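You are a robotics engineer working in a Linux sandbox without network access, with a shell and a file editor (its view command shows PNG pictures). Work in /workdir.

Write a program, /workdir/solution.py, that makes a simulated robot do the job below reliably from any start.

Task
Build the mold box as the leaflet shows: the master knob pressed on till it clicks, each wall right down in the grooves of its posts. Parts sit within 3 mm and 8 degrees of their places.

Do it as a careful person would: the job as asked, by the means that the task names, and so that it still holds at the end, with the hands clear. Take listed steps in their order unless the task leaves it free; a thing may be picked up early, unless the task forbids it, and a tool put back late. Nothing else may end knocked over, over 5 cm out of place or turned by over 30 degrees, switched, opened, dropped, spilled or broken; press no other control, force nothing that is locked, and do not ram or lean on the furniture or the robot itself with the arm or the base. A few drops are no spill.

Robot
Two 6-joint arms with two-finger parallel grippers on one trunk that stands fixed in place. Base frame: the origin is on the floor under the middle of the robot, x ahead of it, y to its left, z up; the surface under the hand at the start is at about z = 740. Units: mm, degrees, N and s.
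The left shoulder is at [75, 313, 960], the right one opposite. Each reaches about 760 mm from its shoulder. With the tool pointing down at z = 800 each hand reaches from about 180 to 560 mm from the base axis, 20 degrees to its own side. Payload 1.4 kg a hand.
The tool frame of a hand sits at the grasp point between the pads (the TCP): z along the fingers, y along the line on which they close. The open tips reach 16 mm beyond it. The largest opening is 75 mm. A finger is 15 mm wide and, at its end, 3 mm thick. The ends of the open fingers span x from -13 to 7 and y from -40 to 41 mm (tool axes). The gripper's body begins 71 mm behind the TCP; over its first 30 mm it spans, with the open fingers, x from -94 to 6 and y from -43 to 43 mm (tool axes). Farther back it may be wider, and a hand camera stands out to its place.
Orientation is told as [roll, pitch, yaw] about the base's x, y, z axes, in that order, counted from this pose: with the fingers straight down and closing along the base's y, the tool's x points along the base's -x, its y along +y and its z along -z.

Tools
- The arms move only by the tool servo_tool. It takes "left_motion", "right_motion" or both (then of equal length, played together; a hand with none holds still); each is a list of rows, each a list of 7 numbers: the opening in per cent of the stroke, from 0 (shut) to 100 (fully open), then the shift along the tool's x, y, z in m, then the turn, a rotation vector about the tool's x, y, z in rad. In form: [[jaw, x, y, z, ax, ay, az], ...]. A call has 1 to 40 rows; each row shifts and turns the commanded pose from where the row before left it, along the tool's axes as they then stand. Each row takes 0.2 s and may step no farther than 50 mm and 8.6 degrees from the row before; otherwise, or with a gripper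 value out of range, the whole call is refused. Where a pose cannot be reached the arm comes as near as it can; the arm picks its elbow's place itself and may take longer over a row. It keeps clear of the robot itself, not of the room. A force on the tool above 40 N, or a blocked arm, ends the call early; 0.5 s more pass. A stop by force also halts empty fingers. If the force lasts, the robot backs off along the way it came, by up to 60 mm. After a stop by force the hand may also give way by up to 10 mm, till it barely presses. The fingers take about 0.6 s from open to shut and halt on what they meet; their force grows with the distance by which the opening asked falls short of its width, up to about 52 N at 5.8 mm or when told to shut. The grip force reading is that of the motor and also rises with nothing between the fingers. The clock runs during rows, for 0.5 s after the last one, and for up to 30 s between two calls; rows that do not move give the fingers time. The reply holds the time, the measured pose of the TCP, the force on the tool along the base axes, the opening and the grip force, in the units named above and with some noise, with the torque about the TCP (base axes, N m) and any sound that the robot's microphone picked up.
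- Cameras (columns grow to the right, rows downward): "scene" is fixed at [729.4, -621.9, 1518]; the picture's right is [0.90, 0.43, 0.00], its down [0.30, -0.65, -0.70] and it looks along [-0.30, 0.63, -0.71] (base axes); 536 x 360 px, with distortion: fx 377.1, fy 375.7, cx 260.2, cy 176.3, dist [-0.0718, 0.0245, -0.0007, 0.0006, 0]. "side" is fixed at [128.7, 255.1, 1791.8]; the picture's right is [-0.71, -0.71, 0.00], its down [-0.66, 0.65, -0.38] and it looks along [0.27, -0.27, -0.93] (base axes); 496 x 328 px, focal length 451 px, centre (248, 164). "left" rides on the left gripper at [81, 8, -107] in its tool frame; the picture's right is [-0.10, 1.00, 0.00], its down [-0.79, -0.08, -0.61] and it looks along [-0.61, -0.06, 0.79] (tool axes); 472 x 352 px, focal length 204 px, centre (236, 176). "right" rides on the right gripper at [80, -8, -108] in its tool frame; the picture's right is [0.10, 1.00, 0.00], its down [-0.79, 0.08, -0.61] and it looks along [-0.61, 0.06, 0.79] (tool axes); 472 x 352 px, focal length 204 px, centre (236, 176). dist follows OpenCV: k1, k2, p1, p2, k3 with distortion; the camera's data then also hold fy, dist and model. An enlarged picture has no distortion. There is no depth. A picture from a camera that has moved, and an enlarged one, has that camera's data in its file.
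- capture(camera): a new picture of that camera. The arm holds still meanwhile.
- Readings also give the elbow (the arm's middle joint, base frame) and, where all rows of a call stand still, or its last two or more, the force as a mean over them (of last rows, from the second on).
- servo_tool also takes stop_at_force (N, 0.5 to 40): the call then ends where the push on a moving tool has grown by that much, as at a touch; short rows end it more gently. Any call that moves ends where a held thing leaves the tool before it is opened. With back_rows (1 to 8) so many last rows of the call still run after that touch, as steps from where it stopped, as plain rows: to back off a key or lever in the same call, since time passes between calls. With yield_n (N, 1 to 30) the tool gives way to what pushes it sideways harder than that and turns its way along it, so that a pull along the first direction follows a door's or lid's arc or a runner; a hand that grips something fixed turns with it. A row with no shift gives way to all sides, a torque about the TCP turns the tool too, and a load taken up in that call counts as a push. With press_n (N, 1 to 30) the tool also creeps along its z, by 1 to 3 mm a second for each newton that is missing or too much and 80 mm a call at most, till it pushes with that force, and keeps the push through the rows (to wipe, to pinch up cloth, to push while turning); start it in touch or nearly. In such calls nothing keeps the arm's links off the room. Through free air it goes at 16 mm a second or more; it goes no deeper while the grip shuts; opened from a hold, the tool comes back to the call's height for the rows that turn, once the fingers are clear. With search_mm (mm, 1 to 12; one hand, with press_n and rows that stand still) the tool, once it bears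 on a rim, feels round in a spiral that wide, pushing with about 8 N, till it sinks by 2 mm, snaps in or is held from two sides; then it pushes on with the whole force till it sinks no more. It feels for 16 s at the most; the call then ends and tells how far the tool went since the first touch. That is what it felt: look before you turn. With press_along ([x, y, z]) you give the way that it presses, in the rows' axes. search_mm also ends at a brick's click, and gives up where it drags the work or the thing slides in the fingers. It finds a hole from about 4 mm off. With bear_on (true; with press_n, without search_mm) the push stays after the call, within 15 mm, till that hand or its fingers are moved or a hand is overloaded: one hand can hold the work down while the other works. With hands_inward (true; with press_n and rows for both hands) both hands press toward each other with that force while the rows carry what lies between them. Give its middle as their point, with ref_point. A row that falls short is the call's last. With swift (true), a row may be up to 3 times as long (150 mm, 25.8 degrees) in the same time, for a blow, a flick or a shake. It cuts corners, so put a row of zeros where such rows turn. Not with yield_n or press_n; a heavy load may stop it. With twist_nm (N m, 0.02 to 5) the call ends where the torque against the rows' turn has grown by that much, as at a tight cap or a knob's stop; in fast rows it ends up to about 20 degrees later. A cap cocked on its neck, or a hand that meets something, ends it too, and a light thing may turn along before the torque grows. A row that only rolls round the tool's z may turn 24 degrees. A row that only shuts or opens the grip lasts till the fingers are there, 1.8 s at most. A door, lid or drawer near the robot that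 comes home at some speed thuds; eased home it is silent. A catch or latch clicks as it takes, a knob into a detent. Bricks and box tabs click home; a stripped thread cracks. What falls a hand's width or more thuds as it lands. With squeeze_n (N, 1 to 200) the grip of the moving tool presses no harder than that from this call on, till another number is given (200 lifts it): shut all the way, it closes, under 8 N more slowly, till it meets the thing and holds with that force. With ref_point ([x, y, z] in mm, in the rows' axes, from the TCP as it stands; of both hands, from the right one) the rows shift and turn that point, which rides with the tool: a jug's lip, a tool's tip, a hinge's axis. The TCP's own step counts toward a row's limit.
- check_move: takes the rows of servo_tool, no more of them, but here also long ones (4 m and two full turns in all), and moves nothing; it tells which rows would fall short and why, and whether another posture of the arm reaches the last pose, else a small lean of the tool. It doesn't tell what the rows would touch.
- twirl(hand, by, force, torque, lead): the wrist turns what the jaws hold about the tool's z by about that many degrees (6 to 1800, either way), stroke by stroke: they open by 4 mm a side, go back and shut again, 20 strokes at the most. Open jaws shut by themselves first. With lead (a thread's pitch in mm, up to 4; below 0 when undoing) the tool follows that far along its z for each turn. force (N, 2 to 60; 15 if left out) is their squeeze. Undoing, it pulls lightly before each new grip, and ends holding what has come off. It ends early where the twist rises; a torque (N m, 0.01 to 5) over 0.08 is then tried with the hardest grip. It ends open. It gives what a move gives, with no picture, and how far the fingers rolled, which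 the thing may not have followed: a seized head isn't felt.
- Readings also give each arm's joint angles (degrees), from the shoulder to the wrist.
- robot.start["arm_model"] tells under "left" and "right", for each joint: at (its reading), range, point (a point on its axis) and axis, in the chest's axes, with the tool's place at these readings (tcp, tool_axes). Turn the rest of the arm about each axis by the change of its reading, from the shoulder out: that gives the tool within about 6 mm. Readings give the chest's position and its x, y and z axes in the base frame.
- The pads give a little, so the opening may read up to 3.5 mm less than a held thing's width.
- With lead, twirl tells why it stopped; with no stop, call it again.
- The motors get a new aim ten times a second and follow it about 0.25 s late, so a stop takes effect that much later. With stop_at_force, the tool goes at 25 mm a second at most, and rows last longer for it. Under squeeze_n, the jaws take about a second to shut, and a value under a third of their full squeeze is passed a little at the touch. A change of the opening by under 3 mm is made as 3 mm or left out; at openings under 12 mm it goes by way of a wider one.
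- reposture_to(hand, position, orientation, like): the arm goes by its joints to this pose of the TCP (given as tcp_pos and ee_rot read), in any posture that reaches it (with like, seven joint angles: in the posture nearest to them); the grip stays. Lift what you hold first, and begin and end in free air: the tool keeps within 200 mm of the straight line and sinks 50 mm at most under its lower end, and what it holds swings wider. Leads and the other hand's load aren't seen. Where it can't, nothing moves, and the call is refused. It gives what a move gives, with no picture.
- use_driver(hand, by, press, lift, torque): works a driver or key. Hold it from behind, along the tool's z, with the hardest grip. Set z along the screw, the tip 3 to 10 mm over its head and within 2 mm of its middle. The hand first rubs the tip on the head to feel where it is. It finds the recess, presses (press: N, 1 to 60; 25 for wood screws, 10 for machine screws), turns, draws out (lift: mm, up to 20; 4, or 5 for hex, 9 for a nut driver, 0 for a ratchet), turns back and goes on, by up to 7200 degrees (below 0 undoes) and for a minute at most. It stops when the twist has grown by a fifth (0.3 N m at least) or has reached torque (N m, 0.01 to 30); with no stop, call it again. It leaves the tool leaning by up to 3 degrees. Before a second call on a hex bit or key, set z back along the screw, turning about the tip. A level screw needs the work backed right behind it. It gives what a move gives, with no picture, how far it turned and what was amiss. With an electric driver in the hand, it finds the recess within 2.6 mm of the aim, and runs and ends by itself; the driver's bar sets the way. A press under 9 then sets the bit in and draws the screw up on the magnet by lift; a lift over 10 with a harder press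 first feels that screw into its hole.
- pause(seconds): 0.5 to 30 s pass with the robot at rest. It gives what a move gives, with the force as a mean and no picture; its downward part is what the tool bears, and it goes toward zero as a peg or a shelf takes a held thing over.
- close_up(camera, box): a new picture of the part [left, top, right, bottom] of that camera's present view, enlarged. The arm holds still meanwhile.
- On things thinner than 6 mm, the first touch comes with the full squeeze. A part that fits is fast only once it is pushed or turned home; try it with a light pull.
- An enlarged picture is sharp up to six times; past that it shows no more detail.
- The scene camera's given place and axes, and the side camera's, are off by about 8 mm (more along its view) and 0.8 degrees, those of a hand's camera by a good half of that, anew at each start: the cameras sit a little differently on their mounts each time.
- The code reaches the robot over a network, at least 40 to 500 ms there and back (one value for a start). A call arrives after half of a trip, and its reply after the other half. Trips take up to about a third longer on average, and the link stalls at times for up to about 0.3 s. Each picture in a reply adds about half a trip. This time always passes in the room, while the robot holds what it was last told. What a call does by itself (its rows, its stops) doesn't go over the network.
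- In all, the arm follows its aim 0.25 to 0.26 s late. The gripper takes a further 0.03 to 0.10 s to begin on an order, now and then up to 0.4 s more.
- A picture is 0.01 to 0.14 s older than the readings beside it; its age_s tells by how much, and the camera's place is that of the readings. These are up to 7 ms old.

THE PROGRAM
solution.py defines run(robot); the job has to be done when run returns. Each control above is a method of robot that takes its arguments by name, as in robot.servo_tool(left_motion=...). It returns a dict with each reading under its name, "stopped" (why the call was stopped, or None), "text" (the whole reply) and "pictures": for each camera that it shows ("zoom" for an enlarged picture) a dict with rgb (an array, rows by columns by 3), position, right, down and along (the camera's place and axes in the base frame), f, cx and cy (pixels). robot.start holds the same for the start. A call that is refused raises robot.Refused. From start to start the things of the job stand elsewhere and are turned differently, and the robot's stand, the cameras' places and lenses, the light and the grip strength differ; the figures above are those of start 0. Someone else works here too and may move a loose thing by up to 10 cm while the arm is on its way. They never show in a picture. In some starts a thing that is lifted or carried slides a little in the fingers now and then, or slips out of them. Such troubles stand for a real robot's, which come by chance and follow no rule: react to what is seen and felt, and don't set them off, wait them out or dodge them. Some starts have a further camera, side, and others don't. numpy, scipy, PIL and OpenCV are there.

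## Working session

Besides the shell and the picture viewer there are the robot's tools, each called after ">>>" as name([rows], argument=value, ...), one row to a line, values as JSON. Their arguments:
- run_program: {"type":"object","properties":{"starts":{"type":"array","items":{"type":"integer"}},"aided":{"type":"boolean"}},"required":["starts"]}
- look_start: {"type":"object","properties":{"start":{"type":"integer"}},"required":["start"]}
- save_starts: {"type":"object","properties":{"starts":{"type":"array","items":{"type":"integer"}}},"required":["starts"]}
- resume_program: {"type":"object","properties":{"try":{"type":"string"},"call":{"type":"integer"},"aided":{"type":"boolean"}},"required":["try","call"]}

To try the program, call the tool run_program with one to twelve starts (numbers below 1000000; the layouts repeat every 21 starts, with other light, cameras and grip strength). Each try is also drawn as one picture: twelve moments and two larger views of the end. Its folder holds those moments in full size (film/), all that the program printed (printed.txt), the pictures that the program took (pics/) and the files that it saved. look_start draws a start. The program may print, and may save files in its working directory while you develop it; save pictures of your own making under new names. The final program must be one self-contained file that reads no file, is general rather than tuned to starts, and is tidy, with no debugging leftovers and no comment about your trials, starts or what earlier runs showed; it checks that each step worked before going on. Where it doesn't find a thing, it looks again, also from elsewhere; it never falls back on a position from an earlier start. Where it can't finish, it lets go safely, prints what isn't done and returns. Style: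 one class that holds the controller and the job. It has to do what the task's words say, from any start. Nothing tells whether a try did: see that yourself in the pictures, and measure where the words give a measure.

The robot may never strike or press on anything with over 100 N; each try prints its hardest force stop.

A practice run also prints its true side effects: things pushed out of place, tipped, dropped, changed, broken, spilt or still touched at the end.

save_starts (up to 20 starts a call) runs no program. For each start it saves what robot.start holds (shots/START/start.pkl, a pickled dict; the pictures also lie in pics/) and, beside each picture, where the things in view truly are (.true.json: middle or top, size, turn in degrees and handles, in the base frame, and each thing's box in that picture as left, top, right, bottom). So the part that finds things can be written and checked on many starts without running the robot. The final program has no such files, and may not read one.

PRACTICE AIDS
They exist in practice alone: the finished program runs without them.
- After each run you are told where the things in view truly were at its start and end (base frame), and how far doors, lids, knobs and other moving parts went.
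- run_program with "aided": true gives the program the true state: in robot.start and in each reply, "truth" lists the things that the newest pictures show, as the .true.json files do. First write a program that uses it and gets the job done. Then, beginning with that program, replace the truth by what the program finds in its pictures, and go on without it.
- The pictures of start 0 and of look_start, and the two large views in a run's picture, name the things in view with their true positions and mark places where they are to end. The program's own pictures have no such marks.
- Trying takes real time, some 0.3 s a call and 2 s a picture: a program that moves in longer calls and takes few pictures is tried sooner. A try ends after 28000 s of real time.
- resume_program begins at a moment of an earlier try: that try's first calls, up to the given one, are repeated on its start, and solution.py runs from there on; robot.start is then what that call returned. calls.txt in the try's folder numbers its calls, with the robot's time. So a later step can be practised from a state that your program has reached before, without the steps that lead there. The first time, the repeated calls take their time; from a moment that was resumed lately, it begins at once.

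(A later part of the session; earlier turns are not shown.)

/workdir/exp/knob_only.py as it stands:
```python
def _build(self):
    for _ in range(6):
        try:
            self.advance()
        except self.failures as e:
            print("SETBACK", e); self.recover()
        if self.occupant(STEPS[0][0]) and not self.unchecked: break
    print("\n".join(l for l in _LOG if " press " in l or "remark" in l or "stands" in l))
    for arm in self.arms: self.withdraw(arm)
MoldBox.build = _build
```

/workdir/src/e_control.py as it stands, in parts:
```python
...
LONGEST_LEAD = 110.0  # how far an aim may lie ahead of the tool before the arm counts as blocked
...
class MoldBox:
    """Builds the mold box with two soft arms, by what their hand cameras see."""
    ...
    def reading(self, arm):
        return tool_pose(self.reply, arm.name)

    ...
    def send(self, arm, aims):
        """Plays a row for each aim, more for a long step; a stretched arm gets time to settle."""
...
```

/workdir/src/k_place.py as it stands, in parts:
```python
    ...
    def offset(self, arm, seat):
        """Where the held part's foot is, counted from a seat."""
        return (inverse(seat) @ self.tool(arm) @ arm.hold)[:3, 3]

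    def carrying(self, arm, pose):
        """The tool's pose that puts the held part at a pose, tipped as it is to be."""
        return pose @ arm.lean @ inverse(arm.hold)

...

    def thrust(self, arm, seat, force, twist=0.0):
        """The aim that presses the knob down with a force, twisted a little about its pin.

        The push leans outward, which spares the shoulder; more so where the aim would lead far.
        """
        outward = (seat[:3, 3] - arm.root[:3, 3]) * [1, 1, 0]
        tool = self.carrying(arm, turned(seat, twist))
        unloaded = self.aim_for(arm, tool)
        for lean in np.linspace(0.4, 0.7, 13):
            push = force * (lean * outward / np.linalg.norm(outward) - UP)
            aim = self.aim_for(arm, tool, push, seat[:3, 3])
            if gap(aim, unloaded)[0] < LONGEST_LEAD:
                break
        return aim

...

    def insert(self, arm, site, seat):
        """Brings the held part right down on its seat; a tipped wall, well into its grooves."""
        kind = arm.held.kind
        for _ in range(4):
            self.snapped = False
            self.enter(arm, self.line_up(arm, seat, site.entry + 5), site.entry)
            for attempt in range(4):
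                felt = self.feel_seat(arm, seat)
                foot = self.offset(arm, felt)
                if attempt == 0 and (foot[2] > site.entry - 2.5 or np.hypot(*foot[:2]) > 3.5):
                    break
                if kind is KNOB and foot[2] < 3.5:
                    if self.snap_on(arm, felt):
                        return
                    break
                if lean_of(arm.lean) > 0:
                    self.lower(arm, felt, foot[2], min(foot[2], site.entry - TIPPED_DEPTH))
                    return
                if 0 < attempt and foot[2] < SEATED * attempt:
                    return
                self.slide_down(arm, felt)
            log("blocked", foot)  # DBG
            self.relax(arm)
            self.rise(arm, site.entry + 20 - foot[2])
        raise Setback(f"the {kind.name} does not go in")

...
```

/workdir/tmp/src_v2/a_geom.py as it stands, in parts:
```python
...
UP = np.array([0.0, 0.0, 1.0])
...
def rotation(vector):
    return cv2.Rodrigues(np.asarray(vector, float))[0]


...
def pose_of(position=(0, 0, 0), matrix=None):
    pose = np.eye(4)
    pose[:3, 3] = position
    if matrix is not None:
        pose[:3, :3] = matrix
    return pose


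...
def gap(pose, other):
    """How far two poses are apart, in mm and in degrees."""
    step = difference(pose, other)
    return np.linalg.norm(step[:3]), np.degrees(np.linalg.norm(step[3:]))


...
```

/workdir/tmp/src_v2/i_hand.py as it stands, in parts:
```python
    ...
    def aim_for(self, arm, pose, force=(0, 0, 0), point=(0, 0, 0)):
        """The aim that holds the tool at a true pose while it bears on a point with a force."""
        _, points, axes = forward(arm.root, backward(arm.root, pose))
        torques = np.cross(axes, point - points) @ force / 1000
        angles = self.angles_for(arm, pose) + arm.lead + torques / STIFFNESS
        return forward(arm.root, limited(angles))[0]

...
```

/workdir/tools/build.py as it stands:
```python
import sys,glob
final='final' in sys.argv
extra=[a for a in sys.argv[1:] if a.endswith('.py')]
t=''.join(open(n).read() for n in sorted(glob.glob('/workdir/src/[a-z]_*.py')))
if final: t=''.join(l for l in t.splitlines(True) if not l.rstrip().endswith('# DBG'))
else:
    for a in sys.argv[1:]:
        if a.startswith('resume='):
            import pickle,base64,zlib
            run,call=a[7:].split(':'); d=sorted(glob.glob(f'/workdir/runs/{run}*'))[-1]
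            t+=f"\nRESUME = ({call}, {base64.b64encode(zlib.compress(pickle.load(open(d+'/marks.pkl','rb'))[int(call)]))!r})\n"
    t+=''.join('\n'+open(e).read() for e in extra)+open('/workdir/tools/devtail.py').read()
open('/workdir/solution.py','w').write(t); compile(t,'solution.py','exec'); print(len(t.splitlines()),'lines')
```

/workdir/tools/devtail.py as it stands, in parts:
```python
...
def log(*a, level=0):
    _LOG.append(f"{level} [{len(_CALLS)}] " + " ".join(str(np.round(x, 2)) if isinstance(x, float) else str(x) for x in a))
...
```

>>> resume_program(try="050_start357", call=96)

```text
start 357: the program ran to its end; ended at 252 s after 42 calls; force stops 0; side effects: none; picture: runs/060_start357/film.png
truly, at the start (base frame, mm): corner post middle [370.0, -3.0, 765.0], turned 109.0 degrees; corner post middle [462.0, -73.0, 765.0], turned -79.0 degrees; corner post middle [415.0, -132.0, 765.0], turned 91.0 degrees; corner post middle [612.0, -291.0, 765.0], turned 82.0 degrees; long mold wall middle [367.0, 267.0, 769.0], turned -72.0 degrees; short mold wall middle [409.0, 280.0, 769.0], turned -72.0 degrees; long mold wall middle [451.0, 294.0, 769.0], turned -72.0 degrees; short mold wall middle [493.0, 307.0, 769.0], turned -72.0 degrees; master knob middle [618.0, -132.0, 755.0], turned 66.0 degrees; wall holder middle [430.0, 287.0, 748.0], turned -72.0 degrees
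truly, at the end (base frame, mm): corner post middle [370.0, -3.0, 765.0], turned 109.0 degrees; corner post middle [462.0, -73.0, 765.0], turned -79.0 degrees; corner post middle [415.0, -132.0, 765.0], turned 91.0 degrees; corner post middle [612.0, -291.0, 765.0], turned 82.0 degrees; long mold wall middle [367.0, 267.0, 769.0], turned -72.0 degrees; short mold wall middle [409.0, 280.0, 769.0], turned -72.0 degrees; long mold wall middle [451.0, 294.0, 769.0], turned -72.0 degrees; short mold wall middle [493.0, 307.0, 769.0], turned -72.0 degrees; master knob middle [519.0, 50.0, 767.0], turned 76.0 degrees; wall holder middle [430.0, 287.0, 748.0], turned -72.0 degrees
0 [22] press 10.0 42.01 [-0.05 -0.51 -1.2 ] [-3.8, -3.8, 10.7]
0 [23] press 12.0 49.78 [ 0.15  0.78 -1.39] [-3.5, -1.7, 11.1]
0 [24] press 14.0 57.69 [ 0.26  0.88 -1.68] [-0.7, -0.3, 13.5]
0 [25] press 16.0 65.09 [ 0.28  1.37 -2.38] [-1.1, -1.3, 15.6]
0 [26] press 18.0 72.89 [-0.23  0.5  -2.87] [-3.4, -2.5, 18.0]
0 [27] press 20.0 80.88 [-0.09  0.98 -3.07] [-4.5, -2.5, 18.9]
0 [28] press 22.0 88.82 [-0.58 -0.19 -3.46] [-2.3, -1.2, 20.5]
0 [29] press 24.0 96.3 [ 0.12  1.36 -4.05] [-4.1, -2.3, 22.7]
0 [30] press 26.0 103.68 [ 0.32  2.42 -4.75] [-11.8, -9.0, 24.6]
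0 [31] press 28.0 102.76 [ 0.12  1.57 -5.05] [-8.6, -6.4, 26.8]
0 [32] press 30.0 105.49 [ 0.35  1.25 -5.26] [-8.0, -6.0, 29.1]
0 [33] remark ['heard: snap']
0 [33] press 32.0 102.64 [-0.04  0.03 -6.06] [-7.2, -5.1, 30.5]
0 [39] stands knob [ 0.2  -0.07  0.36 -0.3  -0.09 -0.54] 0.77 230 2
```

```bash
cd /workdir && cat > exp/rock.py <<'E'
ROCK = 1.5
def _thrust(self, arm, seat, force, turn=(0, 0, 0)):
    outward = (seat[:3, 3] - arm.root[:3, 3]) * [1, 1, 0]
    tool = self.carrying(arm, seat @ pose_of(matrix=rotation(np.radians(turn))))
    unloaded = self.aim_for(arm, tool)
    for lean in np.linspace(0.4, 0.7, 13):
        push = force * (lean * outward / np.linalg.norm(outward) - UP)
        aim = self.aim_for(arm, tool, push, seat[:3, 3])
        if gap(aim, unloaded)[0] < LONGEST_LEAD:
            break
    return aim
def _snap_on(self, arm, seat):
    force = 0.0
    a = np.linspace(0, 2 * np.pi, 13)[1:]
    turns = ROCK * np.c_[np.cos(a), np.sin(a), 0 * a]
    try:
        while not self.snapped and force < 45:
            forces = np.linspace(force, max(force + 2, 10), 13)[1:]
            force = forces[-1]
            self.send(arm, [self.thrust(arm, seat, *row) for row in zip(forces, turns)])
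            log("press", force, gap(arm.aim, self.reading(arm))[0], self.offset(arm, seat), self.reply[arm.name + "_contact_force"])
        self.send(arm, [self.thrust(arm, seat, less) for less in np.linspace(force, 0, 7)[1:]])
    except Setback:
        if not self.snapped:
            raise
    return self.snapped
MoldBox.thrust, MoldBox.snap_on = _thrust, _snap_on
E
sed -i 's/print("\\n".join(l for l in _LOG if " press " in l or "remark" in l or "stands" in l))/print("\\n".join([l for l in _LOG if " press " in l or "remark" in l or "stands" in l][-3:]))/' exp/knob_only.py; python3 tools/build.py exp/rock.py exp/knob_only.py resume=050_start357:96
```

```text
2188 lines
```

>>> resume_program(try="050_start357", call=96)

```text
start 357: the program ran to its end; ended at 246 s after 34 calls; force stops 0; side effects: none; picture: runs/061_start357/film.png
truly, at the start (base frame, mm): corner post middle [370.0, -3.0, 765.0], turned 109.0 degrees; corner post middle [462.0, -73.0, 765.0], turned -79.0 degrees; corner post middle [415.0, -132.0, 765.0], turned 91.0 degrees; corner post middle [612.0, -291.0, 765.0], turned 82.0 degrees; long mold wall middle [367.0, 267.0, 769.0], turned -72.0 degrees; short mold wall middle [409.0, 280.0, 769.0], turned -72.0 degrees; long mold wall middle [451.0, 294.0, 769.0], turned -72.0 degrees; short mold wall middle [493.0, 307.0, 769.0], turned -72.0 degrees; master knob middle [618.0, -132.0, 755.0], turned 66.0 degrees; wall holder middle [430.0, 287.0, 748.0], turned -72.0 degrees
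truly, at the end (base frame, mm): corner post middle [370.0, -3.0, 765.0], turned 109.0 degrees; corner post middle [462.0, -73.0, 765.0], turned -79.0 degrees; corner post middle [415.0, -132.0, 765.0], turned 91.0 degrees; corner post middle [612.0, -291.0, 765.0], turned 82.0 degrees; long mold wall middle [367.0, 267.0, 769.0], turned -72.0 degrees; short mold wall middle [409.0, 280.0, 769.0], turned -72.0 degrees; long mold wall middle [451.0, 294.0, 769.0], turned -72.0 degrees; short mold wall middle [493.0, 307.0, 769.0], turned -72.0 degrees; master knob middle [519.0, 50.0, 767.0], turned 77.0 degrees; wall holder middle [430.0, 287.0, 748.0], turned -72.0 degrees
0 [25] remark ['heard: snap']
0 [25] press 26.0 104.23 [-1.47 -0.19 -5.93] [-11.7, -8.6, 25.0]
0 [31] stands knob [ 0.16 -0.08  0.34 -0.32  0.04 -0.72] 0.76 227 2
```

>>> resume_program(try="050_start357", call=96)

```text
start 357: the program ran to its end; ended at 242 s after 34 calls; force stops 0; side effects: none; picture: runs/062_start357/film.png
truly, at the start (base frame, mm): corner post middle [370.0, -3.0, 765.0], turned 109.0 degrees; corner post middle [462.0, -73.0, 765.0], turned -79.0 degrees; corner post middle [415.0, -132.0, 765.0], turned 91.0 degrees; corner post middle [612.0, -291.0, 765.0], turned 82.0 degrees; long mold wall middle [367.0, 267.0, 769.0], turned -72.0 degrees; short mold wall middle [409.0, 280.0, 769.0], turned -72.0 degrees; long mold wall middle [451.0, 294.0, 769.0], turned -72.0 degrees; short mold wall middle [493.0, 307.0, 769.0], turned -72.0 degrees; master knob middle [618.0, -132.0, 755.0], turned 66.0 degrees; wall holder middle [430.0, 287.0, 748.0], turned -72.0 degrees
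truly, at the end (base frame, mm): corner post middle [370.0, -3.0, 765.0], turned 109.0 degrees; corner post middle [462.0, -73.0, 765.0], turned -79.0 degrees; corner post middle [415.0, -132.0, 765.0], turned 91.0 degrees; corner post middle [612.0, -291.0, 765.0], turned 82.0 degrees; long mold wall middle [367.0, 267.0, 769.0], turned -72.0 degrees; short mold wall middle [409.0, 280.0, 769.0], turned -72.0 degrees; long mold wall middle [451.0, 294.0, 769.0], turned -72.0 degrees; short mold wall middle [493.0, 307.0, 769.0], turned -72.0 degrees; master knob middle [519.0, 50.0, 767.0], turned 77.0 degrees; wall holder middle [430.0, 287.0, 748.0], turned -72.0 degrees
0 [25] remark ['heard: snap']
0 [25] press 26.0 103.85 [-1.05 -0.14 -5.37] [-10.8, -8.7, 25.8]
0 [31] stands knob [ 0.17 -0.07  0.34 -0.29  0.02 -0.59] 0.76 229 2
```

```bash
cd /workdir && python3 tools/build.py exp/rock.py exp/knob_only.py resume=050_start376:104
```

```text
2188 lines
```

>>> resume_program(try="050_start376", call=104)

```text
start 376: the program ran to its end; ended at 235 s after 32 calls; force stops 0; side effects: none; picture: runs/063_start376/film.png
truly, at the start (base frame, mm): corner post middle [395.0, 54.0, 765.0], turned -170.0 degrees; corner post middle [485.0, -167.0, 765.0], turned 148.0 degrees; corner post middle [703.0, -136.0, 765.0], turned -77.0 degrees; corner post middle [758.0, -108.0, 765.0], turned -160.0 degrees; long mold wall middle [381.0, 371.0, 769.0], turned -124.0 degrees; short mold wall middle [417.0, 347.0, 769.0], turned -124.0 degrees; long mold wall middle [454.0, 322.0, 769.0], turned -124.0 degrees; short mold wall middle [491.0, 298.0, 769.0], turned -124.0 degrees; master knob middle [531.0, -38.0, 755.0], turned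 -93.0 degrees; wall holder middle [436.0, 334.0, 748.0], turned -124.0 degrees
truly, at the end (base frame, mm): corner post middle [395.0, 54.0, 765.0], turned -170.0 degrees; corner post middle [485.0, -167.0, 765.0], turned 148.0 degrees; corner post middle [703.0, -136.0, 765.0], turned -77.0 degrees; corner post middle [758.0, -108.0, 765.0], turned -160.0 degrees; short mold wall middle [417.0, 347.0, 769.0], turned -124.0 degrees; long mold wall middle [454.0, 322.0, 769.0], turned -124.0 degrees; short mold wall middle [491.0, 298.0, 769.0], turned -124.0 degrees; master knob middle [519.0, 100.0, 767.0], turned -117.0 degrees; wall holder middle [436.0, 334.0, 748.0], turned -124.0 degrees
0 [23] remark ['heard: snap']
0 [23] press 22.0 50.45 [-0.82 -1.27 -5.41] [-13.1, 5.1, 20.2]
0 [29] stands knob [ 0.14 -0.06  0.41 -0.22 -0.12 -0.07] 0.8 240 2
```

```bash
cd /workdir && python3 - <<'E'
p='src/k_place.py'; t=open(p).read()
a=t.index('    def thrust(self'); b=t.index('    def insert(self')
t=t[:a]+'''    def thrust(self, arm, seat, force, tip=(0, 0, 0)):
        """The aim that presses the knob down with a force, tipped a little about its foot.

        The push leans outward, which spares the shoulder; more so where the aim would lead far.
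        """
        outward = (seat[:3, 3] - arm.root[:3, 3]) * [1, 1, 0]
        tool = self.carrying(arm, seat @ pose_of(matrix=rotation(np.radians(tip))))
        unloaded = self.aim_for(arm, tool)
        for lean in np.linspace(0.4, 0.7, 13):
            push = force * (lean * outward / np.linalg.norm(outward) - UP)
            aim = self.aim_for(arm, tool, push, seat[:3, 3])
            if gap(aim, unloaded)[0] < LONGEST_LEAD:
                break
        return aim

    def snap_on(self, arm, seat):
        """Presses the knob ever harder till it clicks, rocking it so that it does not jam."""
        turns = np.linspace(0, 2 * np.pi, 13)[1:]
        force, tips = 0.0, 1.5 * np.c_[np.cos(turns), np.sin(turns), np.zeros(12)]
        try:
            while not self.snapped and force < 45:
                forces = np.linspace(force, max(force + 2, 10), 13)[1:]
                force = forces[-1]
                self.send(arm, [self.thrust(arm, seat, *row) for row in zip(forces, tips)])
                log("press", force, gap(arm.aim, self.reading(arm))[0], self.offset(arm, seat), self.reply[arm.name + "_contact_force"])  # DBG
            self.send(arm, [self.thrust(arm, seat, less) for less in np.linspace(force, 0, 7)[1:]])
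        except Setback:
            if not self.snapped:
                raise
        return self.snapped

'''+t[b:]
open(p,'w').write(t)
E
cat > exp/knob_tamp.py <<'E'
_real_snap = MoldBox.snap_on
def _lazy(self, arm, seat):
    if arm.held: return True
    print("tamping with", arm.name, np.degrees(np.arccos(-self.tool(arm)[2, 2])).round())
    return _real_snap(self, arm, seat)
MoldBox.snap_on = _lazy
E
sed -i 's/\[-3:\]/[-SHOW:]/; 1i SHOW = 4' exp/knob_only.py; python3 tools/build.py exp/knob_only.py resume=050_start373:106
```

```text
2162 lines
```

>>> resume_program(try="050_start373", call=106)

```text
start 373: the program ran to its end; ended at 263 s after 35 calls; force stops 0; side effects: none; picture: runs/064_start373/film.png
truly, at the start (base frame, mm): corner post middle [392.0, 96.0, 765.0], turned 2.0 degrees; corner post middle [541.0, -134.0, 765.0], turned 33.0 degrees; corner post middle [423.0, -258.0, 765.0], turned 14.0 degrees; corner post middle [419.0, -334.0, 765.0], turned -139.0 degrees; long mold wall middle [389.0, 316.0, 769.0], turned -57.0 degrees; short mold wall middle [426.0, 341.0, 769.0], turned -57.0 degrees; long mold wall middle [463.0, 365.0, 769.0], turned -57.0 degrees; short mold wall middle [500.0, 389.0, 769.0], turned -57.0 degrees; master knob middle [657.0, -34.0, 755.0], turned 164.0 degrees; wall holder middle [444.0, 353.0, 748.0], turned -57.0 degrees
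truly, at the end (base frame, mm): corner post middle [392.0, 96.0, 765.0], turned 2.0 degrees; corner post middle [541.0, -134.0, 765.0], turned 33.0 degrees; corner post middle [423.0, -258.0, 765.0], turned 14.0 degrees; corner post middle [419.0, -334.0, 765.0], turned -139.0 degrees; long mold wall middle [389.0, 316.0, 769.0], turned -57.0 degrees; short mold wall middle [426.0, 341.0, 769.0], turned -57.0 degrees; long mold wall middle [463.0, 365.0, 769.0], turned -57.0 degrees; short mold wall middle [500.0, 389.0, 769.0], turned -57.0 degrees; master knob middle [519.0, 100.0, 767.0], turned -177.0 degrees; wall holder middle [444.0, 353.0, 748.0], turned -57.0 degrees
0 [25] press 18.0 110.22 [-0.71 -2.13 -1.45] [-12.6, -12.6, 20.7]
0 [26] remark ['heard: snap']
0 [26] press 20.0 109.67 [-0.45 -3.3  -2.57] [-8.0, -6.1, 19.1]
0 [32] stands knob [-0.04  0.09  0.47  0.08  0.19 -0.28] 0.86 262 2
```

```bash
cd /workdir && python3 tools/build.py exp/knob_only.py resume=050_start354:78
```

```text
2162 lines
```

>>> resume_program(try="050_start354", call=78)

```text
start 354: the program ran to its end; ended at 239 s after 30 calls; force stops 0; side effects: none; picture: runs/065_start354/film.png
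truly, at the start (base frame, mm): corner post middle [441.0, -9.0, 765.0], turned 151.0 degrees; corner post middle [501.0, -121.0, 765.0], turned -65.0 degrees; corner post middle [498.0, -231.0, 765.0], turned -167.0 degrees; corner post middle [673.0, -318.0, 765.0], turned -97.0 degrees; long mold wall middle [422.0, 231.0, 769.0], turned -95.0 degrees; short mold wall middle [466.0, 227.0, 769.0], turned -95.0 degrees; long mold wall middle [510.0, 223.0, 769.0], turned -95.0 degrees; short mold wall middle [554.0, 219.0, 769.0], turned -95.0 degrees; master knob middle [595.0, -104.0, 755.0], turned 72.0 degrees; wall holder middle [488.0, 225.0, 748.0], turned -95.0 degrees
truly, at the end (base frame, mm): corner post middle [441.0, -9.0, 765.0], turned 151.0 degrees; corner post middle [501.0, -121.0, 765.0], turned -65.0 degrees; corner post middle [498.0, -231.0, 765.0], turned -167.0 degrees; corner post middle [673.0, -318.0, 765.0], turned -97.0 degrees; long mold wall middle [422.0, 231.0, 769.0], turned -95.0 degrees; short mold wall middle [466.0, 227.0, 769.0], turned -95.0 degrees; long mold wall middle [510.0, 223.0, 769.0], turned -95.0 degrees; short mold wall middle [554.0, 219.0, 769.0], turned -95.0 degrees; master knob middle [569.0, 50.0, 767.0], turned 152.0 degrees; wall holder middle [488.0, 225.0, 748.0], turned -95.0 degrees
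0 [20] press 22.0 107.26 [-1.31  0.08 -4.45] [-10.5, -5.9, 21.9]
0 [21] remark ['heard: snap']
0 [21] press 24.0 103.81 [-1.81 -0.92 -6.25] [-13.7, -9.6, 22.8]
0 [27] stands knob [ 0.03 -0.3   0.29 -0.22 -0.15 -0.08] 0.78 282 2
```

```bash
cd /workdir && sed -i 's/^SHOW = 4/SHOW = 14/' exp/knob_only.py && python3 tools/build.py exp/knob_tamp.py exp/knob_only.py resume=050_start357:96
```

```text
2169 lines
```

>>> resume_program(try="050_start357", call=96)

```text
start 357: the program ran to its end; ended at 272 s after 46 calls; force stops 0; side effects: none; picture: runs/066_start357/film.png
truly, at the start (base frame, mm): corner post middle [370.0, -3.0, 765.0], turned 109.0 degrees; corner post middle [462.0, -73.0, 765.0], turned -79.0 degrees; corner post middle [415.0, -132.0, 765.0], turned 91.0 degrees; corner post middle [612.0, -291.0, 765.0], turned 82.0 degrees; long mold wall middle [367.0, 267.0, 769.0], turned -72.0 degrees; short mold wall middle [409.0, 280.0, 769.0], turned -72.0 degrees; long mold wall middle [451.0, 294.0, 769.0], turned -72.0 degrees; short mold wall middle [493.0, 307.0, 769.0], turned -72.0 degrees; master knob middle [618.0, -132.0, 755.0], turned 66.0 degrees; wall holder middle [430.0, 287.0, 748.0], turned -72.0 degrees
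truly, at the end (base frame, mm): corner post middle [370.0, -3.0, 765.0], turned 109.0 degrees; corner post middle [462.0, -73.0, 765.0], turned -79.0 degrees; corner post middle [415.0, -132.0, 765.0], turned 91.0 degrees; corner post middle [612.0, -291.0, 765.0], turned 82.0 degrees; long mold wall middle [367.0, 267.0, 769.0], turned -72.0 degrees; short mold wall middle [409.0, 280.0, 769.0], turned -72.0 degrees; long mold wall middle [451.0, 294.0, 769.0], turned -72.0 degrees; short mold wall middle [493.0, 307.0, 769.0], turned -72.0 degrees; master knob middle [519.0, 50.0, 767.0], turned 79.0 degrees; wall holder middle [430.0, 287.0, 748.0], turned -72.0 degrees
tamping with left 15.0
0 [21] stands knob [ 0.17  0.1   1.52 -0.26 -0.02 -0.84] 0.79 229 2
0 [24] stands knob [ 1.31 -0.36 -0.19  0.72  0.65 -0.52] 0.8 117 1
0 [31] press 10.0 36.46 [ 0.26 -0.91  3.08] [-4.9, 2.6, 10.3]
0 [32] press 12.0 42.02 [ 0.29 -0.91  2.59] [-9.1, 4.4, 13.3]
0 [33] press 14.0 47.84 [ 0.32 -0.92  2.28] [-7.8, 4.9, 15.6]
0 [34] press 16.0 53.38 [ 0.17 -0.9   1.88] [-9.9, 5.9, 17.2]
0 [35] press 18.0 59.07 [ 0.25 -1.24  1.58] [-10.3, 5.6, 18.5]
0 [36] press 20.0 64.02 [-0.25 -2.15  0.77] [-10.3, 4.2, 19.4]
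0 [37] press 22.0 69.7 [-0.36 -2.42  0.56] [-3.1, 1.8, 23.2]
0 [38] press 24.0 75.46 [-0.55 -2.43  0.36] [-10.3, 6.4, 23.9]
0 [39] remark ['heard: snap']
0 [39] press 26.0 80.33 [-0.41 -1.62 -0.83] [-11.9, 5.7, 26.4]
0 [45] stands knob [ 0.2   0.68 -0.85 -1.13 -0.02 -0.03] 0.84 95 1
```

```bash
cd /workdir && python3 tools/build.py final && cp solution.py tmp/final_v3.py && python3 tmp/lint.py; grep -n -E "DBG|log\(|show\(|checkpoint|open\(" solution.py | head; awk 'length>100' solution.py | wc -l; diff tmp/final_v2.py solution.py
```

```text
2036 lines
unused ['run', '__init__']
undefined top y
undefined top yaw
undefined top angle
undefined top drawback
unused local joint_errors {'self'}
unused local mount {'self'}
unused local limbs {'self'}
unused local clearance {'self'}
unused local heading {'self'}
unused local walls_in {'self'}
unused local strain {'self'}
unused local stages {'self'}
unused local fit_held {'self'}
unused local carrying {'self'}
missing attrs []
0
812a813
> LONGEST_LEAD = 110.0  # how far an aim may lie ahead of the tool before the arm counts as blocked
1784,1785c1785,1789
<     def snap_on(self, arm, seat):
<         """Presses the knob ever harder till it clicks; the push leans as the arm bears it best."""
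---
>     def thrust(self, arm, seat, force, tip=(0, 0, 0)):
>         """The aim that presses the knob down with a force, tipped a little about its foot.
> 
>         The push leans outward, which spares the shoulder; more so where the aim would lead far.
>         """
1787,1788c1791,1803
<         way = seat[:3, :3].T @ (0.4 * outward / np.linalg.norm(outward) - UP)
<         force = 0.0
---
>         tool = self.carrying(arm, seat @ pose_of(matrix=rotation(np.radians(tip))))
>         unloaded = self.aim_for(arm, tool)
>         for lean in np.linspace(0.4, 0.7, 13):
>             push = force * (lean * outward / np.linalg.norm(outward) - UP)
>             aim = self.aim_for(arm, tool, push, seat[:3, 3])
>             if gap(aim, unloaded)[0] < LONGEST_LEAD:
>                 break
>         return aim
> 
>     def snap_on(self, arm, seat):
>         """Presses the knob ever harder till it clicks, rocking it so that it does not jam."""
>         turns = np.linspace(0, 2 * np.pi, 13)[1:]
>         force, tips = 0.0, 1.5 * np.c_[np.cos(turns), np.sin(turns), np.zeros(12)]
1791c1806
<                 forces = np.linspace(force, max(force + 3, 12), 5)[1:]
---
>                 forces = np.linspace(force, max(force + 2, 10), 13)[1:]
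1793,1794c1808,1809
<                 self.bear(arm, seat, [(0, 0, 0)], forces[:, None] * way)
<             self.bear(arm, seat, [(0, 0, 0)], np.linspace(force, 0, 7)[1:, None] * way)
---
>                 self.send(arm, [self.thrust(arm, seat, *row) for row in zip(forces, tips)])
>             self.send(arm, [self.thrust(arm, seat, less) for less in np.linspace(force, 0, 7)[1:]])
```

>>> run_program(starts=[400,401,402,403,404,405,406,407,408,409,410,411])

```text
start 400: the program ran to its end; ended at 840 s after 430 calls; force stops 0; side effects: none; picture: runs/067_start400/film.png
truly, at the start (base frame, mm): corner post middle [405.0, -132.0, 765.0], turned 66.0 degrees; corner post middle [629.0, -159.0, 765.0], turned 16.0 degrees; corner post middle [466.0, -162.0, 765.0], turned 160.0 degrees; corner post middle [399.0, -267.0, 765.0], turned -5.0 degrees; long mold wall middle [365.0, 223.0, 769.0], turned -78.0 degrees; short mold wall middle [408.0, 232.0, 769.0], turned -78.0 degrees; long mold wall middle [451.0, 241.0, 769.0], turned -78.0 degrees; short mold wall middle [494.0, 250.0, 769.0], turned -78.0 degrees; master knob middle [588.0, -81.0, 755.0], turned -9.0 degrees; wall holder middle [429.0, 236.0, 748.0], turned -78.0 degrees
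truly, at the end (base frame, mm): corner post middle [559.0, 102.0, 777.0], turned -180.0 degrees; corner post middle [479.0, -2.0, 777.0], turned 2.0 degrees; corner post middle [559.0, -2.0, 777.0], turned 87.0 degrees; corner post middle [479.0, 102.0, 777.0], turned -90.0 degrees; long mold wall middle [479.0, 50.0, 777.0], turned -91.0 degrees; short mold wall middle [520.0, 102.0, 777.0], turned 0.0 degrees; long mold wall middle [559.0, 50.0, 777.0], turned -90.0 degrees; short mold wall middle [519.0, -1.0, 777.0], turned 0.0 degrees; master knob middle [519.0, 50.0, 767.0], turned 64.0 degrees; wall holder middle [429.0, 236.0, 748.0], turned -78.0 degrees
The mold box is built.

start 401: the program ran to its end; ended at 743 s after 399 calls; force stops 0; side effects: none; picture: runs/067_start401/film.png
truly, at the start (base frame, mm): corner post middle [393.0, -33.0, 765.0], turned 162.0 degrees; corner post middle [458.0, -128.0, 765.0], turned -143.0 degrees; corner post middle [510.0, -342.0, 765.0], turned 30.0 degrees; corner post middle [610.0, -270.0, 765.0], turned -127.0 degrees; long mold wall middle [374.0, 216.0, 769.0], turned -57.0 degrees; short mold wall middle [411.0, 239.0, 769.0], turned -57.0 degrees; long mold wall middle [448.0, 263.0, 769.0], turned -57.0 degrees; short mold wall middle [485.0, 287.0, 769.0], turned -57.0 degrees; master knob middle [620.0, -124.0, 755.0], turned -33.0 degrees; wall holder middle [430.0, 251.0, 748.0], turned -57.0 degrees
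truly, at the end (base frame, mm): corner post middle [559.0, 52.0, 777.0], turned -180.0 degrees; corner post middle [479.0, -52.0, 777.0], turned 3.0 degrees; corner post middle [559.0, -52.0, 777.0], turned 90.0 degrees; corner post middle [479.0, 52.0, 777.0], turned -89.0 degrees; long mold wall middle [479.0, 1.0, 777.0], turned -90.0 degrees; short mold wall middle [520.0, -51.0, 777.0], turned 0.0 degrees; long mold wall middle [559.0, 1.0, 777.0], turned -90.0 degrees; short mold wall middle [519.0, 52.0, 777.0], turned 0.0 degrees; master knob middle [519.0, 0.0, 767.0], turned 18.0 degrees; wall holder middle [428.0, 250.0, 748.0], turned -57.0 degrees
The mold box is built.

start 402: the program ran to its end; ended at 714 s after 401 calls; force stops 0; side effects: none; picture: runs/067_start402/film.png
truly, at the start (base frame, mm): corner post middle [422.0, -189.0, 765.0], turned -74.0 degrees; corner post middle [639.0, -326.0, 765.0], turned 65.0 degrees; corner post middle [692.0, -248.0, 765.0], turned 51.0 degrees; corner post middle [469.0, -277.0, 765.0], turned -26.0 degrees; long mold wall middle [365.0, 149.0, 769.0], turned -91.0 degrees; short mold wall middle [409.0, 148.0, 769.0], turned -91.0 degrees; long mold wall middle [453.0, 148.0, 769.0], turned -91.0 degrees; short mold wall middle [497.0, 147.0, 769.0], turned -91.0 degrees; master knob middle [562.0, -213.0, 755.0], turned 121.0 degrees; wall holder middle [431.0, 148.0, 748.0], turned -91.0 degrees
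truly, at the end (base frame, mm): corner post middle [559.0, 2.0, 777.0], turned 178.0 degrees; corner post middle [559.0, -102.0, 777.0], turned 87.0 degrees; corner post middle [479.0, -102.0, 777.0], turned 0.0 degrees; corner post middle [479.0, 2.0, 777.0], turned -89.0 degrees; long mold wall middle [559.0, -50.0, 777.0], turned -90.0 degrees; short mold wall middle [519.0, -101.0, 777.0], turned -180.0 degrees; long mold wall middle [479.0, -50.0, 777.0], turned -90.0 degrees; short mold wall middle [519.0, 2.0, 777.0], turned 0.0 degrees; master knob middle [519.0, -50.0, 767.0], turned 107.0 degrees; wall holder middle [430.0, 148.0, 748.0], turned -91.0 degrees
The mold box is built.

start 403: the program ran to its end; ended at 883 s after 417 calls; force stops 0; side effects: none; picture: runs/067_start403/film.png
truly, at the start (base frame, mm): corner post middle [503.0, -234.0, 765.0], turned 145.0 degrees; corner post middle [514.0, -182.0, 765.0], turned 119.0 degrees; corner post middle [404.0, -369.0, 765.0], turned -14.0 degrees; corner post middle [552.0, -335.0, 765.0], turned -27.0 degrees; long mold wall middle [438.0, 235.0, 769.0], turned -101.0 degrees; short mold wall middle [481.0, 226.0, 769.0], turned -101.0 degrees; long mold wall middle [524.0, 217.0, 769.0], turned -101.0 degrees; short mold wall middle [567.0, 209.0, 769.0], turned -101.0 degrees; master knob middle [679.0, -114.0, 755.0], turned -79.0 degrees; wall holder middle [502.0, 222.0, 748.0], turned -101.0 degrees
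truly, at the end (base frame, mm): corner post middle [559.0, -52.0, 777.0], turned 90.0 degrees; corner post middle [559.0, 52.0, 777.0], turned 178.0 degrees; corner post middle [479.0, 52.0, 777.0], turned -89.0 degrees; corner post middle [479.0, -52.0, 777.0], turned 3.0 degrees; long mold wall middle [479.0, 0.0, 777.0], turned -90.0 degrees; short mold wall middle [520.0, -51.0, 777.0], turned 180.0 degrees; long mold wall middle [559.0, 0.0, 777.0], turned -90.0 degrees; short mold wall middle [520.0, 52.0, 777.0], turned -180.0 degrees; master knob middle [519.0, 0.0, 767.0], turned -72.0 degrees; wall holder middle [500.0, 222.0, 748.0], turned -101.0 degrees
The mold box is built.

start 404: the program ran to its end; ended at 776 s after 397 calls; force stops 0; side effects: none; picture: runs/067_start404/film.png
truly, at the start (base frame, mm): corner post middle [423.0, -42.0, 765.0], turned -31.0 degrees; corner post middle [615.0, -154.0, 765.0], turned 42.0 degrees; corner post middle [538.0, -174.0, 765.0], turned -105.0 degrees; corner post middle [526.0, -253.0, 765.0], turned -58.0 degrees; long mold wall middle [378.0, 243.0, 769.0], turned -117.0 degrees; short mold wall middle [417.0, 223.0, 769.0], turned -117.0 degrees; long mold wall middle [457.0, 203.0, 769.0], turned -117.0 degrees; short mold wall middle [496.0, 183.0, 769.0], turned -117.0 degrees; master knob middle [677.0, -99.0, 755.0], turned 162.0 degrees; wall holder middle [437.0, 213.0, 748.0], turned -117.0 degrees
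truly, at the end (base frame, mm): corner post middle [479.0, 52.0, 777.0], turned -90.0 degrees; corner post middle [479.0, -52.0, 777.0], turned 3.0 degrees; corner post middle [559.0, 52.0, 777.0], turned 178.0 degrees; corner post middle [559.0, -52.0, 777.0], turned 90.0 degrees; long mold wall middle [479.0, 1.0, 777.0], turned 90.0 degrees; short mold wall middle [520.0, -51.0, 777.0], turned 180.0 degrees; long mold wall middle [559.0, 1.0, 777.0], turned -90.0 degrees; short mold wall middle [518.0, 53.0, 777.0], turned -180.0 degrees; master knob middle [519.0, 0.0, 767.0], turned 150.0 degrees; wall holder middle [435.0, 214.0, 748.0], turned -117.0 degrees
The mold box is built.

start 405: the program ran to its end; ended at 795 s after 430 calls; force stops 0; side effects: none; picture: runs/067_start405/film.png
truly, at the start (base frame, mm): corner post middle [625.0, -99.0, 765.0], turned -57.0 degrees; corner post middle [494.0, -180.0, 765.0], turned -39.0 degrees; corner post middle [396.0, -274.0, 765.0], turned 88.0 degrees; corner post middle [535.0, -291.0, 765.0], turned -44.0 degrees; long mold wall middle [426.0, 347.0, 769.0], turned -77.0 degrees; short mold wall middle [469.0, 357.0, 769.0], turned -77.0 degrees; long mold wall middle [512.0, 368.0, 769.0], turned -77.0 degrees; short mold wall middle [555.0, 378.0, 769.0], turned -77.0 degrees; master knob middle [513.0, -60.0, 755.0], turned 108.0 degrees; wall holder middle [490.0, 363.0, 748.0], turned -77.0 degrees
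truly, at the end (base frame, mm): corner post middle [479.0, 48.0, 777.0], turned 3.0 degrees; corner post middle [479.0, 152.0, 777.0], turned -89.0 degrees; corner post middle [559.0, 48.0, 777.0], turned 87.0 degrees; corner post middle [559.0, 152.0, 777.0], turned 179.0 degrees; long mold wall middle [559.0, 100.0, 777.0], turned -90.0 degrees; short mold wall middle [519.0, 153.0, 777.0], turned 0.0 degrees; long mold wall middle [479.0, 101.0, 777.0], turned -90.0 degrees; short mold wall middle [519.0, 49.0, 777.0], turned 0.0 degrees; master knob middle [519.0, 100.0, 767.0], turned 153.0 degrees; wall holder middle [489.0, 362.0, 748.0], turned -77.0 degrees
The mold box is built.

start 406: the program ran to its end; ended at 658 s after 381 calls; force stops 0; side effects: none; picture: runs/067_start406/film.png
truly, at the start (base frame, mm): corner post middle [480.0, -86.0, 765.0], turned 37.0 degrees; corner post middle [567.0, -44.0, 765.0], turned 129.0 degrees; corner post middle [370.0, -186.0, 765.0], turned -167.0 degrees; corner post middle [725.0, -150.0, 765.0], turned 24.0 degrees; long mold wall middle [460.0, 278.0, 769.0], turned -58.0 degrees; short mold wall middle [497.0, 301.0, 769.0], turned -58.0 degrees; long mold wall middle [535.0, 324.0, 769.0], turned -58.0 degrees; short mold wall middle [572.0, 347.0, 769.0], turned -58.0 degrees; master knob middle [624.0, -89.0, 755.0], turned -83.0 degrees; wall holder middle [516.0, 313.0, 748.0], turned -58.0 degrees
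truly, at the end (base frame, mm): corner post middle [559.0, 48.0, 777.0], turned 90.0 degrees; corner post middle [559.0, 152.0, 777.0], turned 180.0 degrees; corner post middle [479.0, 152.0, 777.0], turned -90.0 degrees; corner post middle [479.0, 48.0, 777.0], turned 2.0 degrees; long mold wall middle [559.0, 101.0, 777.0], turned -90.0 degrees; short mold wall middle [519.0, 152.0, 777.0], turned 0.0 degrees; long mold wall middle [479.0, 101.0, 777.0], turned -90.0 degrees; short mold wall middle [520.0, 49.0, 777.0], turned 0.0 degrees; master knob middle [519.0, 100.0, 767.0], turned -58.0 degrees; wall holder middle [514.0, 312.0, 748.0], turned -58.0 degrees
The mold box is built.

start 407: the program ran to its end; ended at 849 s after 430 calls; force stops 0; side effects: none; picture: runs/067_start407/film.png
truly, at the start (base frame, mm): corner post middle [361.0, -93.0, 765.0], turned 61.0 degrees; corner post middle [519.0, -148.0, 765.0], turned 131.0 degrees; corner post middle [662.0, -129.0, 765.0], turned 125.0 degrees; corner post middle [460.0, -333.0, 765.0], turned 156.0 degrees; long mold wall middle [422.0, 372.0, 769.0], turned -107.0 degrees; short mold wall middle [464.0, 359.0, 769.0], turned -107.0 degrees; long mold wall middle [506.0, 346.0, 769.0], turned -107.0 degrees; short mold wall middle [548.0, 334.0, 769.0], turned -107.0 degrees; master knob middle [580.0, -136.0, 755.0], turned -41.0 degrees; wall holder middle [485.0, 353.0, 748.0], turned -107.0 degrees
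truly, at the end (base frame, mm): corner post middle [479.0, 48.0, 777.0], turned 2.0 degrees; corner post middle [559.0, 152.0, 777.0], turned 178.0 degrees; corner post middle [559.0, 48.0, 777.0], turned 89.0 degrees; corner post middle [479.0, 152.0, 777.0], turned -88.0 degrees; long mold wall middle [559.0, 101.0, 777.0], turned 90.0 degrees; short mold wall middle [519.0, 153.0, 777.0], turned 180.0 degrees; long mold wall middle [479.0, 100.0, 777.0], turned 89.0 degrees; short mold wall middle [520.0, 49.0, 777.0], turned 180.0 degrees; master knob middle [519.0, 100.0, 767.0], turned -43.0 degrees; wall holder middle [484.0, 353.0, 748.0], turned -106.0 degrees
The mold box is built.

start 408: the program ran to its end; ended at 813 s after 410 calls; force stops 0; side effects: none; picture: runs/067_start408/film.png
truly, at the start (base frame, mm): corner post middle [410.0, -165.0, 765.0], turned -77.0 degrees; corner post middle [457.0, -306.0, 765.0], turned -144.0 degrees; corner post middle [484.0, -260.0, 765.0], turned -148.0 degrees; corner post middle [570.0, -293.0, 765.0], turned 77.0 degrees; long mold wall middle [400.0, 263.0, 769.0], turned -125.0 degrees; short mold wall middle [436.0, 238.0, 769.0], turned -125.0 degrees; long mold wall middle [472.0, 213.0, 769.0], turned -125.0 degrees; short mold wall middle [508.0, 188.0, 769.0], turned -125.0 degrees; master knob middle [670.0, 8.0, 755.0], turned 88.0 degrees; wall holder middle [454.0, 225.0, 748.0], turned -125.0 degrees
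truly, at the end (base frame, mm): corner post middle [479.0, -52.0, 777.0], turned 3.0 degrees; corner post middle [559.0, 52.0, 777.0], turned 180.0 degrees; corner post middle [479.0, 52.0, 777.0], turned -89.0 degrees; corner post middle [559.0, -52.0, 777.0], turned 87.0 degrees; long mold wall middle [479.0, 1.0, 777.0], turned 90.0 degrees; short mold wall middle [519.0, -51.0, 777.0], turned -180.0 degrees; long mold wall middle [559.0, 1.0, 777.0], turned -90.0 degrees; short mold wall middle [519.0, 52.0, 777.0], turned -180.0 degrees; master knob middle [519.0, 0.0, 767.0], turned 104.0 degrees; wall holder middle [451.0, 227.0, 748.0], turned -125.0 degrees
The mold box is built.

start 409: the program ran to its end; ended at 833 s after 395 calls; force stops 0; side effects: none; picture: runs/067_start409/film.png
truly, at the start (base frame, mm): corner post middle [425.0, -145.0, 765.0], turned -117.0 degrees; corner post middle [529.0, -228.0, 765.0], turned 13.0 degrees; corner post middle [629.0, -152.0, 765.0], turned -155.0 degrees; corner post middle [631.0, -304.0, 765.0], turned -117.0 degrees; long mold wall middle [430.0, 366.0, 769.0], turned -126.0 degrees; short mold wall middle [466.0, 340.0, 769.0], turned -126.0 degrees; long mold wall middle [502.0, 315.0, 769.0], turned -126.0 degrees; short mold wall middle [537.0, 289.0, 769.0], turned -126.0 degrees; master knob middle [539.0, -117.0, 755.0], turned -79.0 degrees; wall holder middle [484.0, 328.0, 748.0], turned -126.0 degrees
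truly, at the end (base frame, mm): corner post middle [559.0, 102.0, 777.0], turned 178.0 degrees; corner post middle [559.0, -2.0, 777.0], turned 87.0 degrees; corner post middle [479.0, 102.0, 777.0], turned -90.0 degrees; corner post middle [479.0, -2.0, 777.0], turned 2.0 degrees; long mold wall middle [559.0, 51.0, 777.0], turned 90.0 degrees; short mold wall middle [518.0, -1.0, 777.0], turned -180.0 degrees; long mold wall middle [479.0, 51.0, 777.0], turned 90.0 degrees; short mold wall middle [519.0, 103.0, 777.0], turned -180.0 degrees; master knob middle [519.0, 50.0, 767.0], turned -43.0 degrees; wall holder middle [481.0, 330.0, 748.0], turned -125.0 degrees
The mold box is built.

start 410: the program ran to its end; ended at 771 s after 397 calls; force stops 0; side effects: none; picture: runs/067_start410/film.png
truly, at the start (base frame, mm): corner post middle [442.0, -180.0, 765.0], turned -39.0 degrees; corner post middle [534.0, -251.0, 765.0], turned -80.0 degrees; corner post middle [699.0, -298.0, 765.0], turned 40.0 degrees; corner post middle [541.0, -495.0, 765.0], turned 79.0 degrees; long mold wall middle [412.0, 213.0, 769.0], turned -120.0 degrees; short mold wall middle [450.0, 191.0, 769.0], turned -120.0 degrees; long mold wall middle [488.0, 168.0, 769.0], turned -120.0 degrees; short mold wall middle [525.0, 146.0, 769.0], turned -120.0 degrees; master knob middle [645.0, -185.0, 755.0], turned -27.0 degrees; wall holder middle [469.0, 180.0, 748.0], turned -120.0 degrees
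truly, at the end (base frame, mm): corner post middle [559.0, -102.0, 777.0], turned 87.0 degrees; corner post middle [479.0, 2.0, 777.0], turned -90.0 degrees; corner post middle [479.0, -102.0, 777.0], turned 0.0 degrees; corner post middle [559.0, 2.0, 777.0], turned 178.0 degrees; long mold wall middle [479.0, -50.0, 777.0], turned 90.0 degrees; short mold wall middle [518.0, -101.0, 777.0], turned -180.0 degrees; long mold wall middle [559.0, -50.0, 777.0], turned -90.0 degrees; short mold wall middle [519.0, 2.0, 777.0], turned -180.0 degrees; master knob middle [519.0, -50.0, 767.0], turned -43.0 degrees; wall holder middle [467.0, 180.0, 748.0], turned -120.0 degrees
The mold box is built.

start 411: the program ran to its end; ended at 693 s after 392 calls; force stops 0; side effects: none; picture: runs/067_start411/film.png
truly, at the start (base frame, mm): corner post middle [338.0, -67.0, 765.0], turned 95.0 degrees; corner post middle [554.0, -114.0, 765.0], turned -156.0 degrees; corner post middle [548.0, -322.0, 765.0], turned -179.0 degrees; corner post middle [456.0, -365.0, 765.0], turned 33.0 degrees; long mold wall middle [420.0, 212.0, 769.0], turned -65.0 degrees; short mold wall middle [460.0, 231.0, 769.0], turned -65.0 degrees; long mold wall middle [500.0, 249.0, 769.0], turned -65.0 degrees; short mold wall middle [540.0, 267.0, 769.0], turned -65.0 degrees; master knob middle [569.0, -60.0, 755.0], turned -81.0 degrees; wall holder middle [480.0, 240.0, 748.0], turned -65.0 degrees
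truly, at the end (base frame, mm): corner post middle [559.0, 102.0, 777.0], turned 178.0 degrees; corner post middle [479.0, 102.0, 777.0], turned -90.0 degrees; corner post middle [479.0, -2.0, 777.0], turned 1.0 degrees; corner post middle [559.0, -2.0, 777.0], turned 88.0 degrees; long mold wall middle [479.0, 51.0, 777.0], turned -90.0 degrees; short mold wall middle [518.0, -2.0, 777.0], turned 0.0 degrees; long mold wall middle [559.0, 51.0, 777.0], turned -90.0 degrees; short mold wall middle [518.0, 102.0, 777.0], turned 0.0 degrees; master knob middle [519.0, 50.0, 767.0], turned -103.0 degrees; wall holder middle [480.0, 239.0, 748.0], turned -65.0 degrees
The mold box is built.
```

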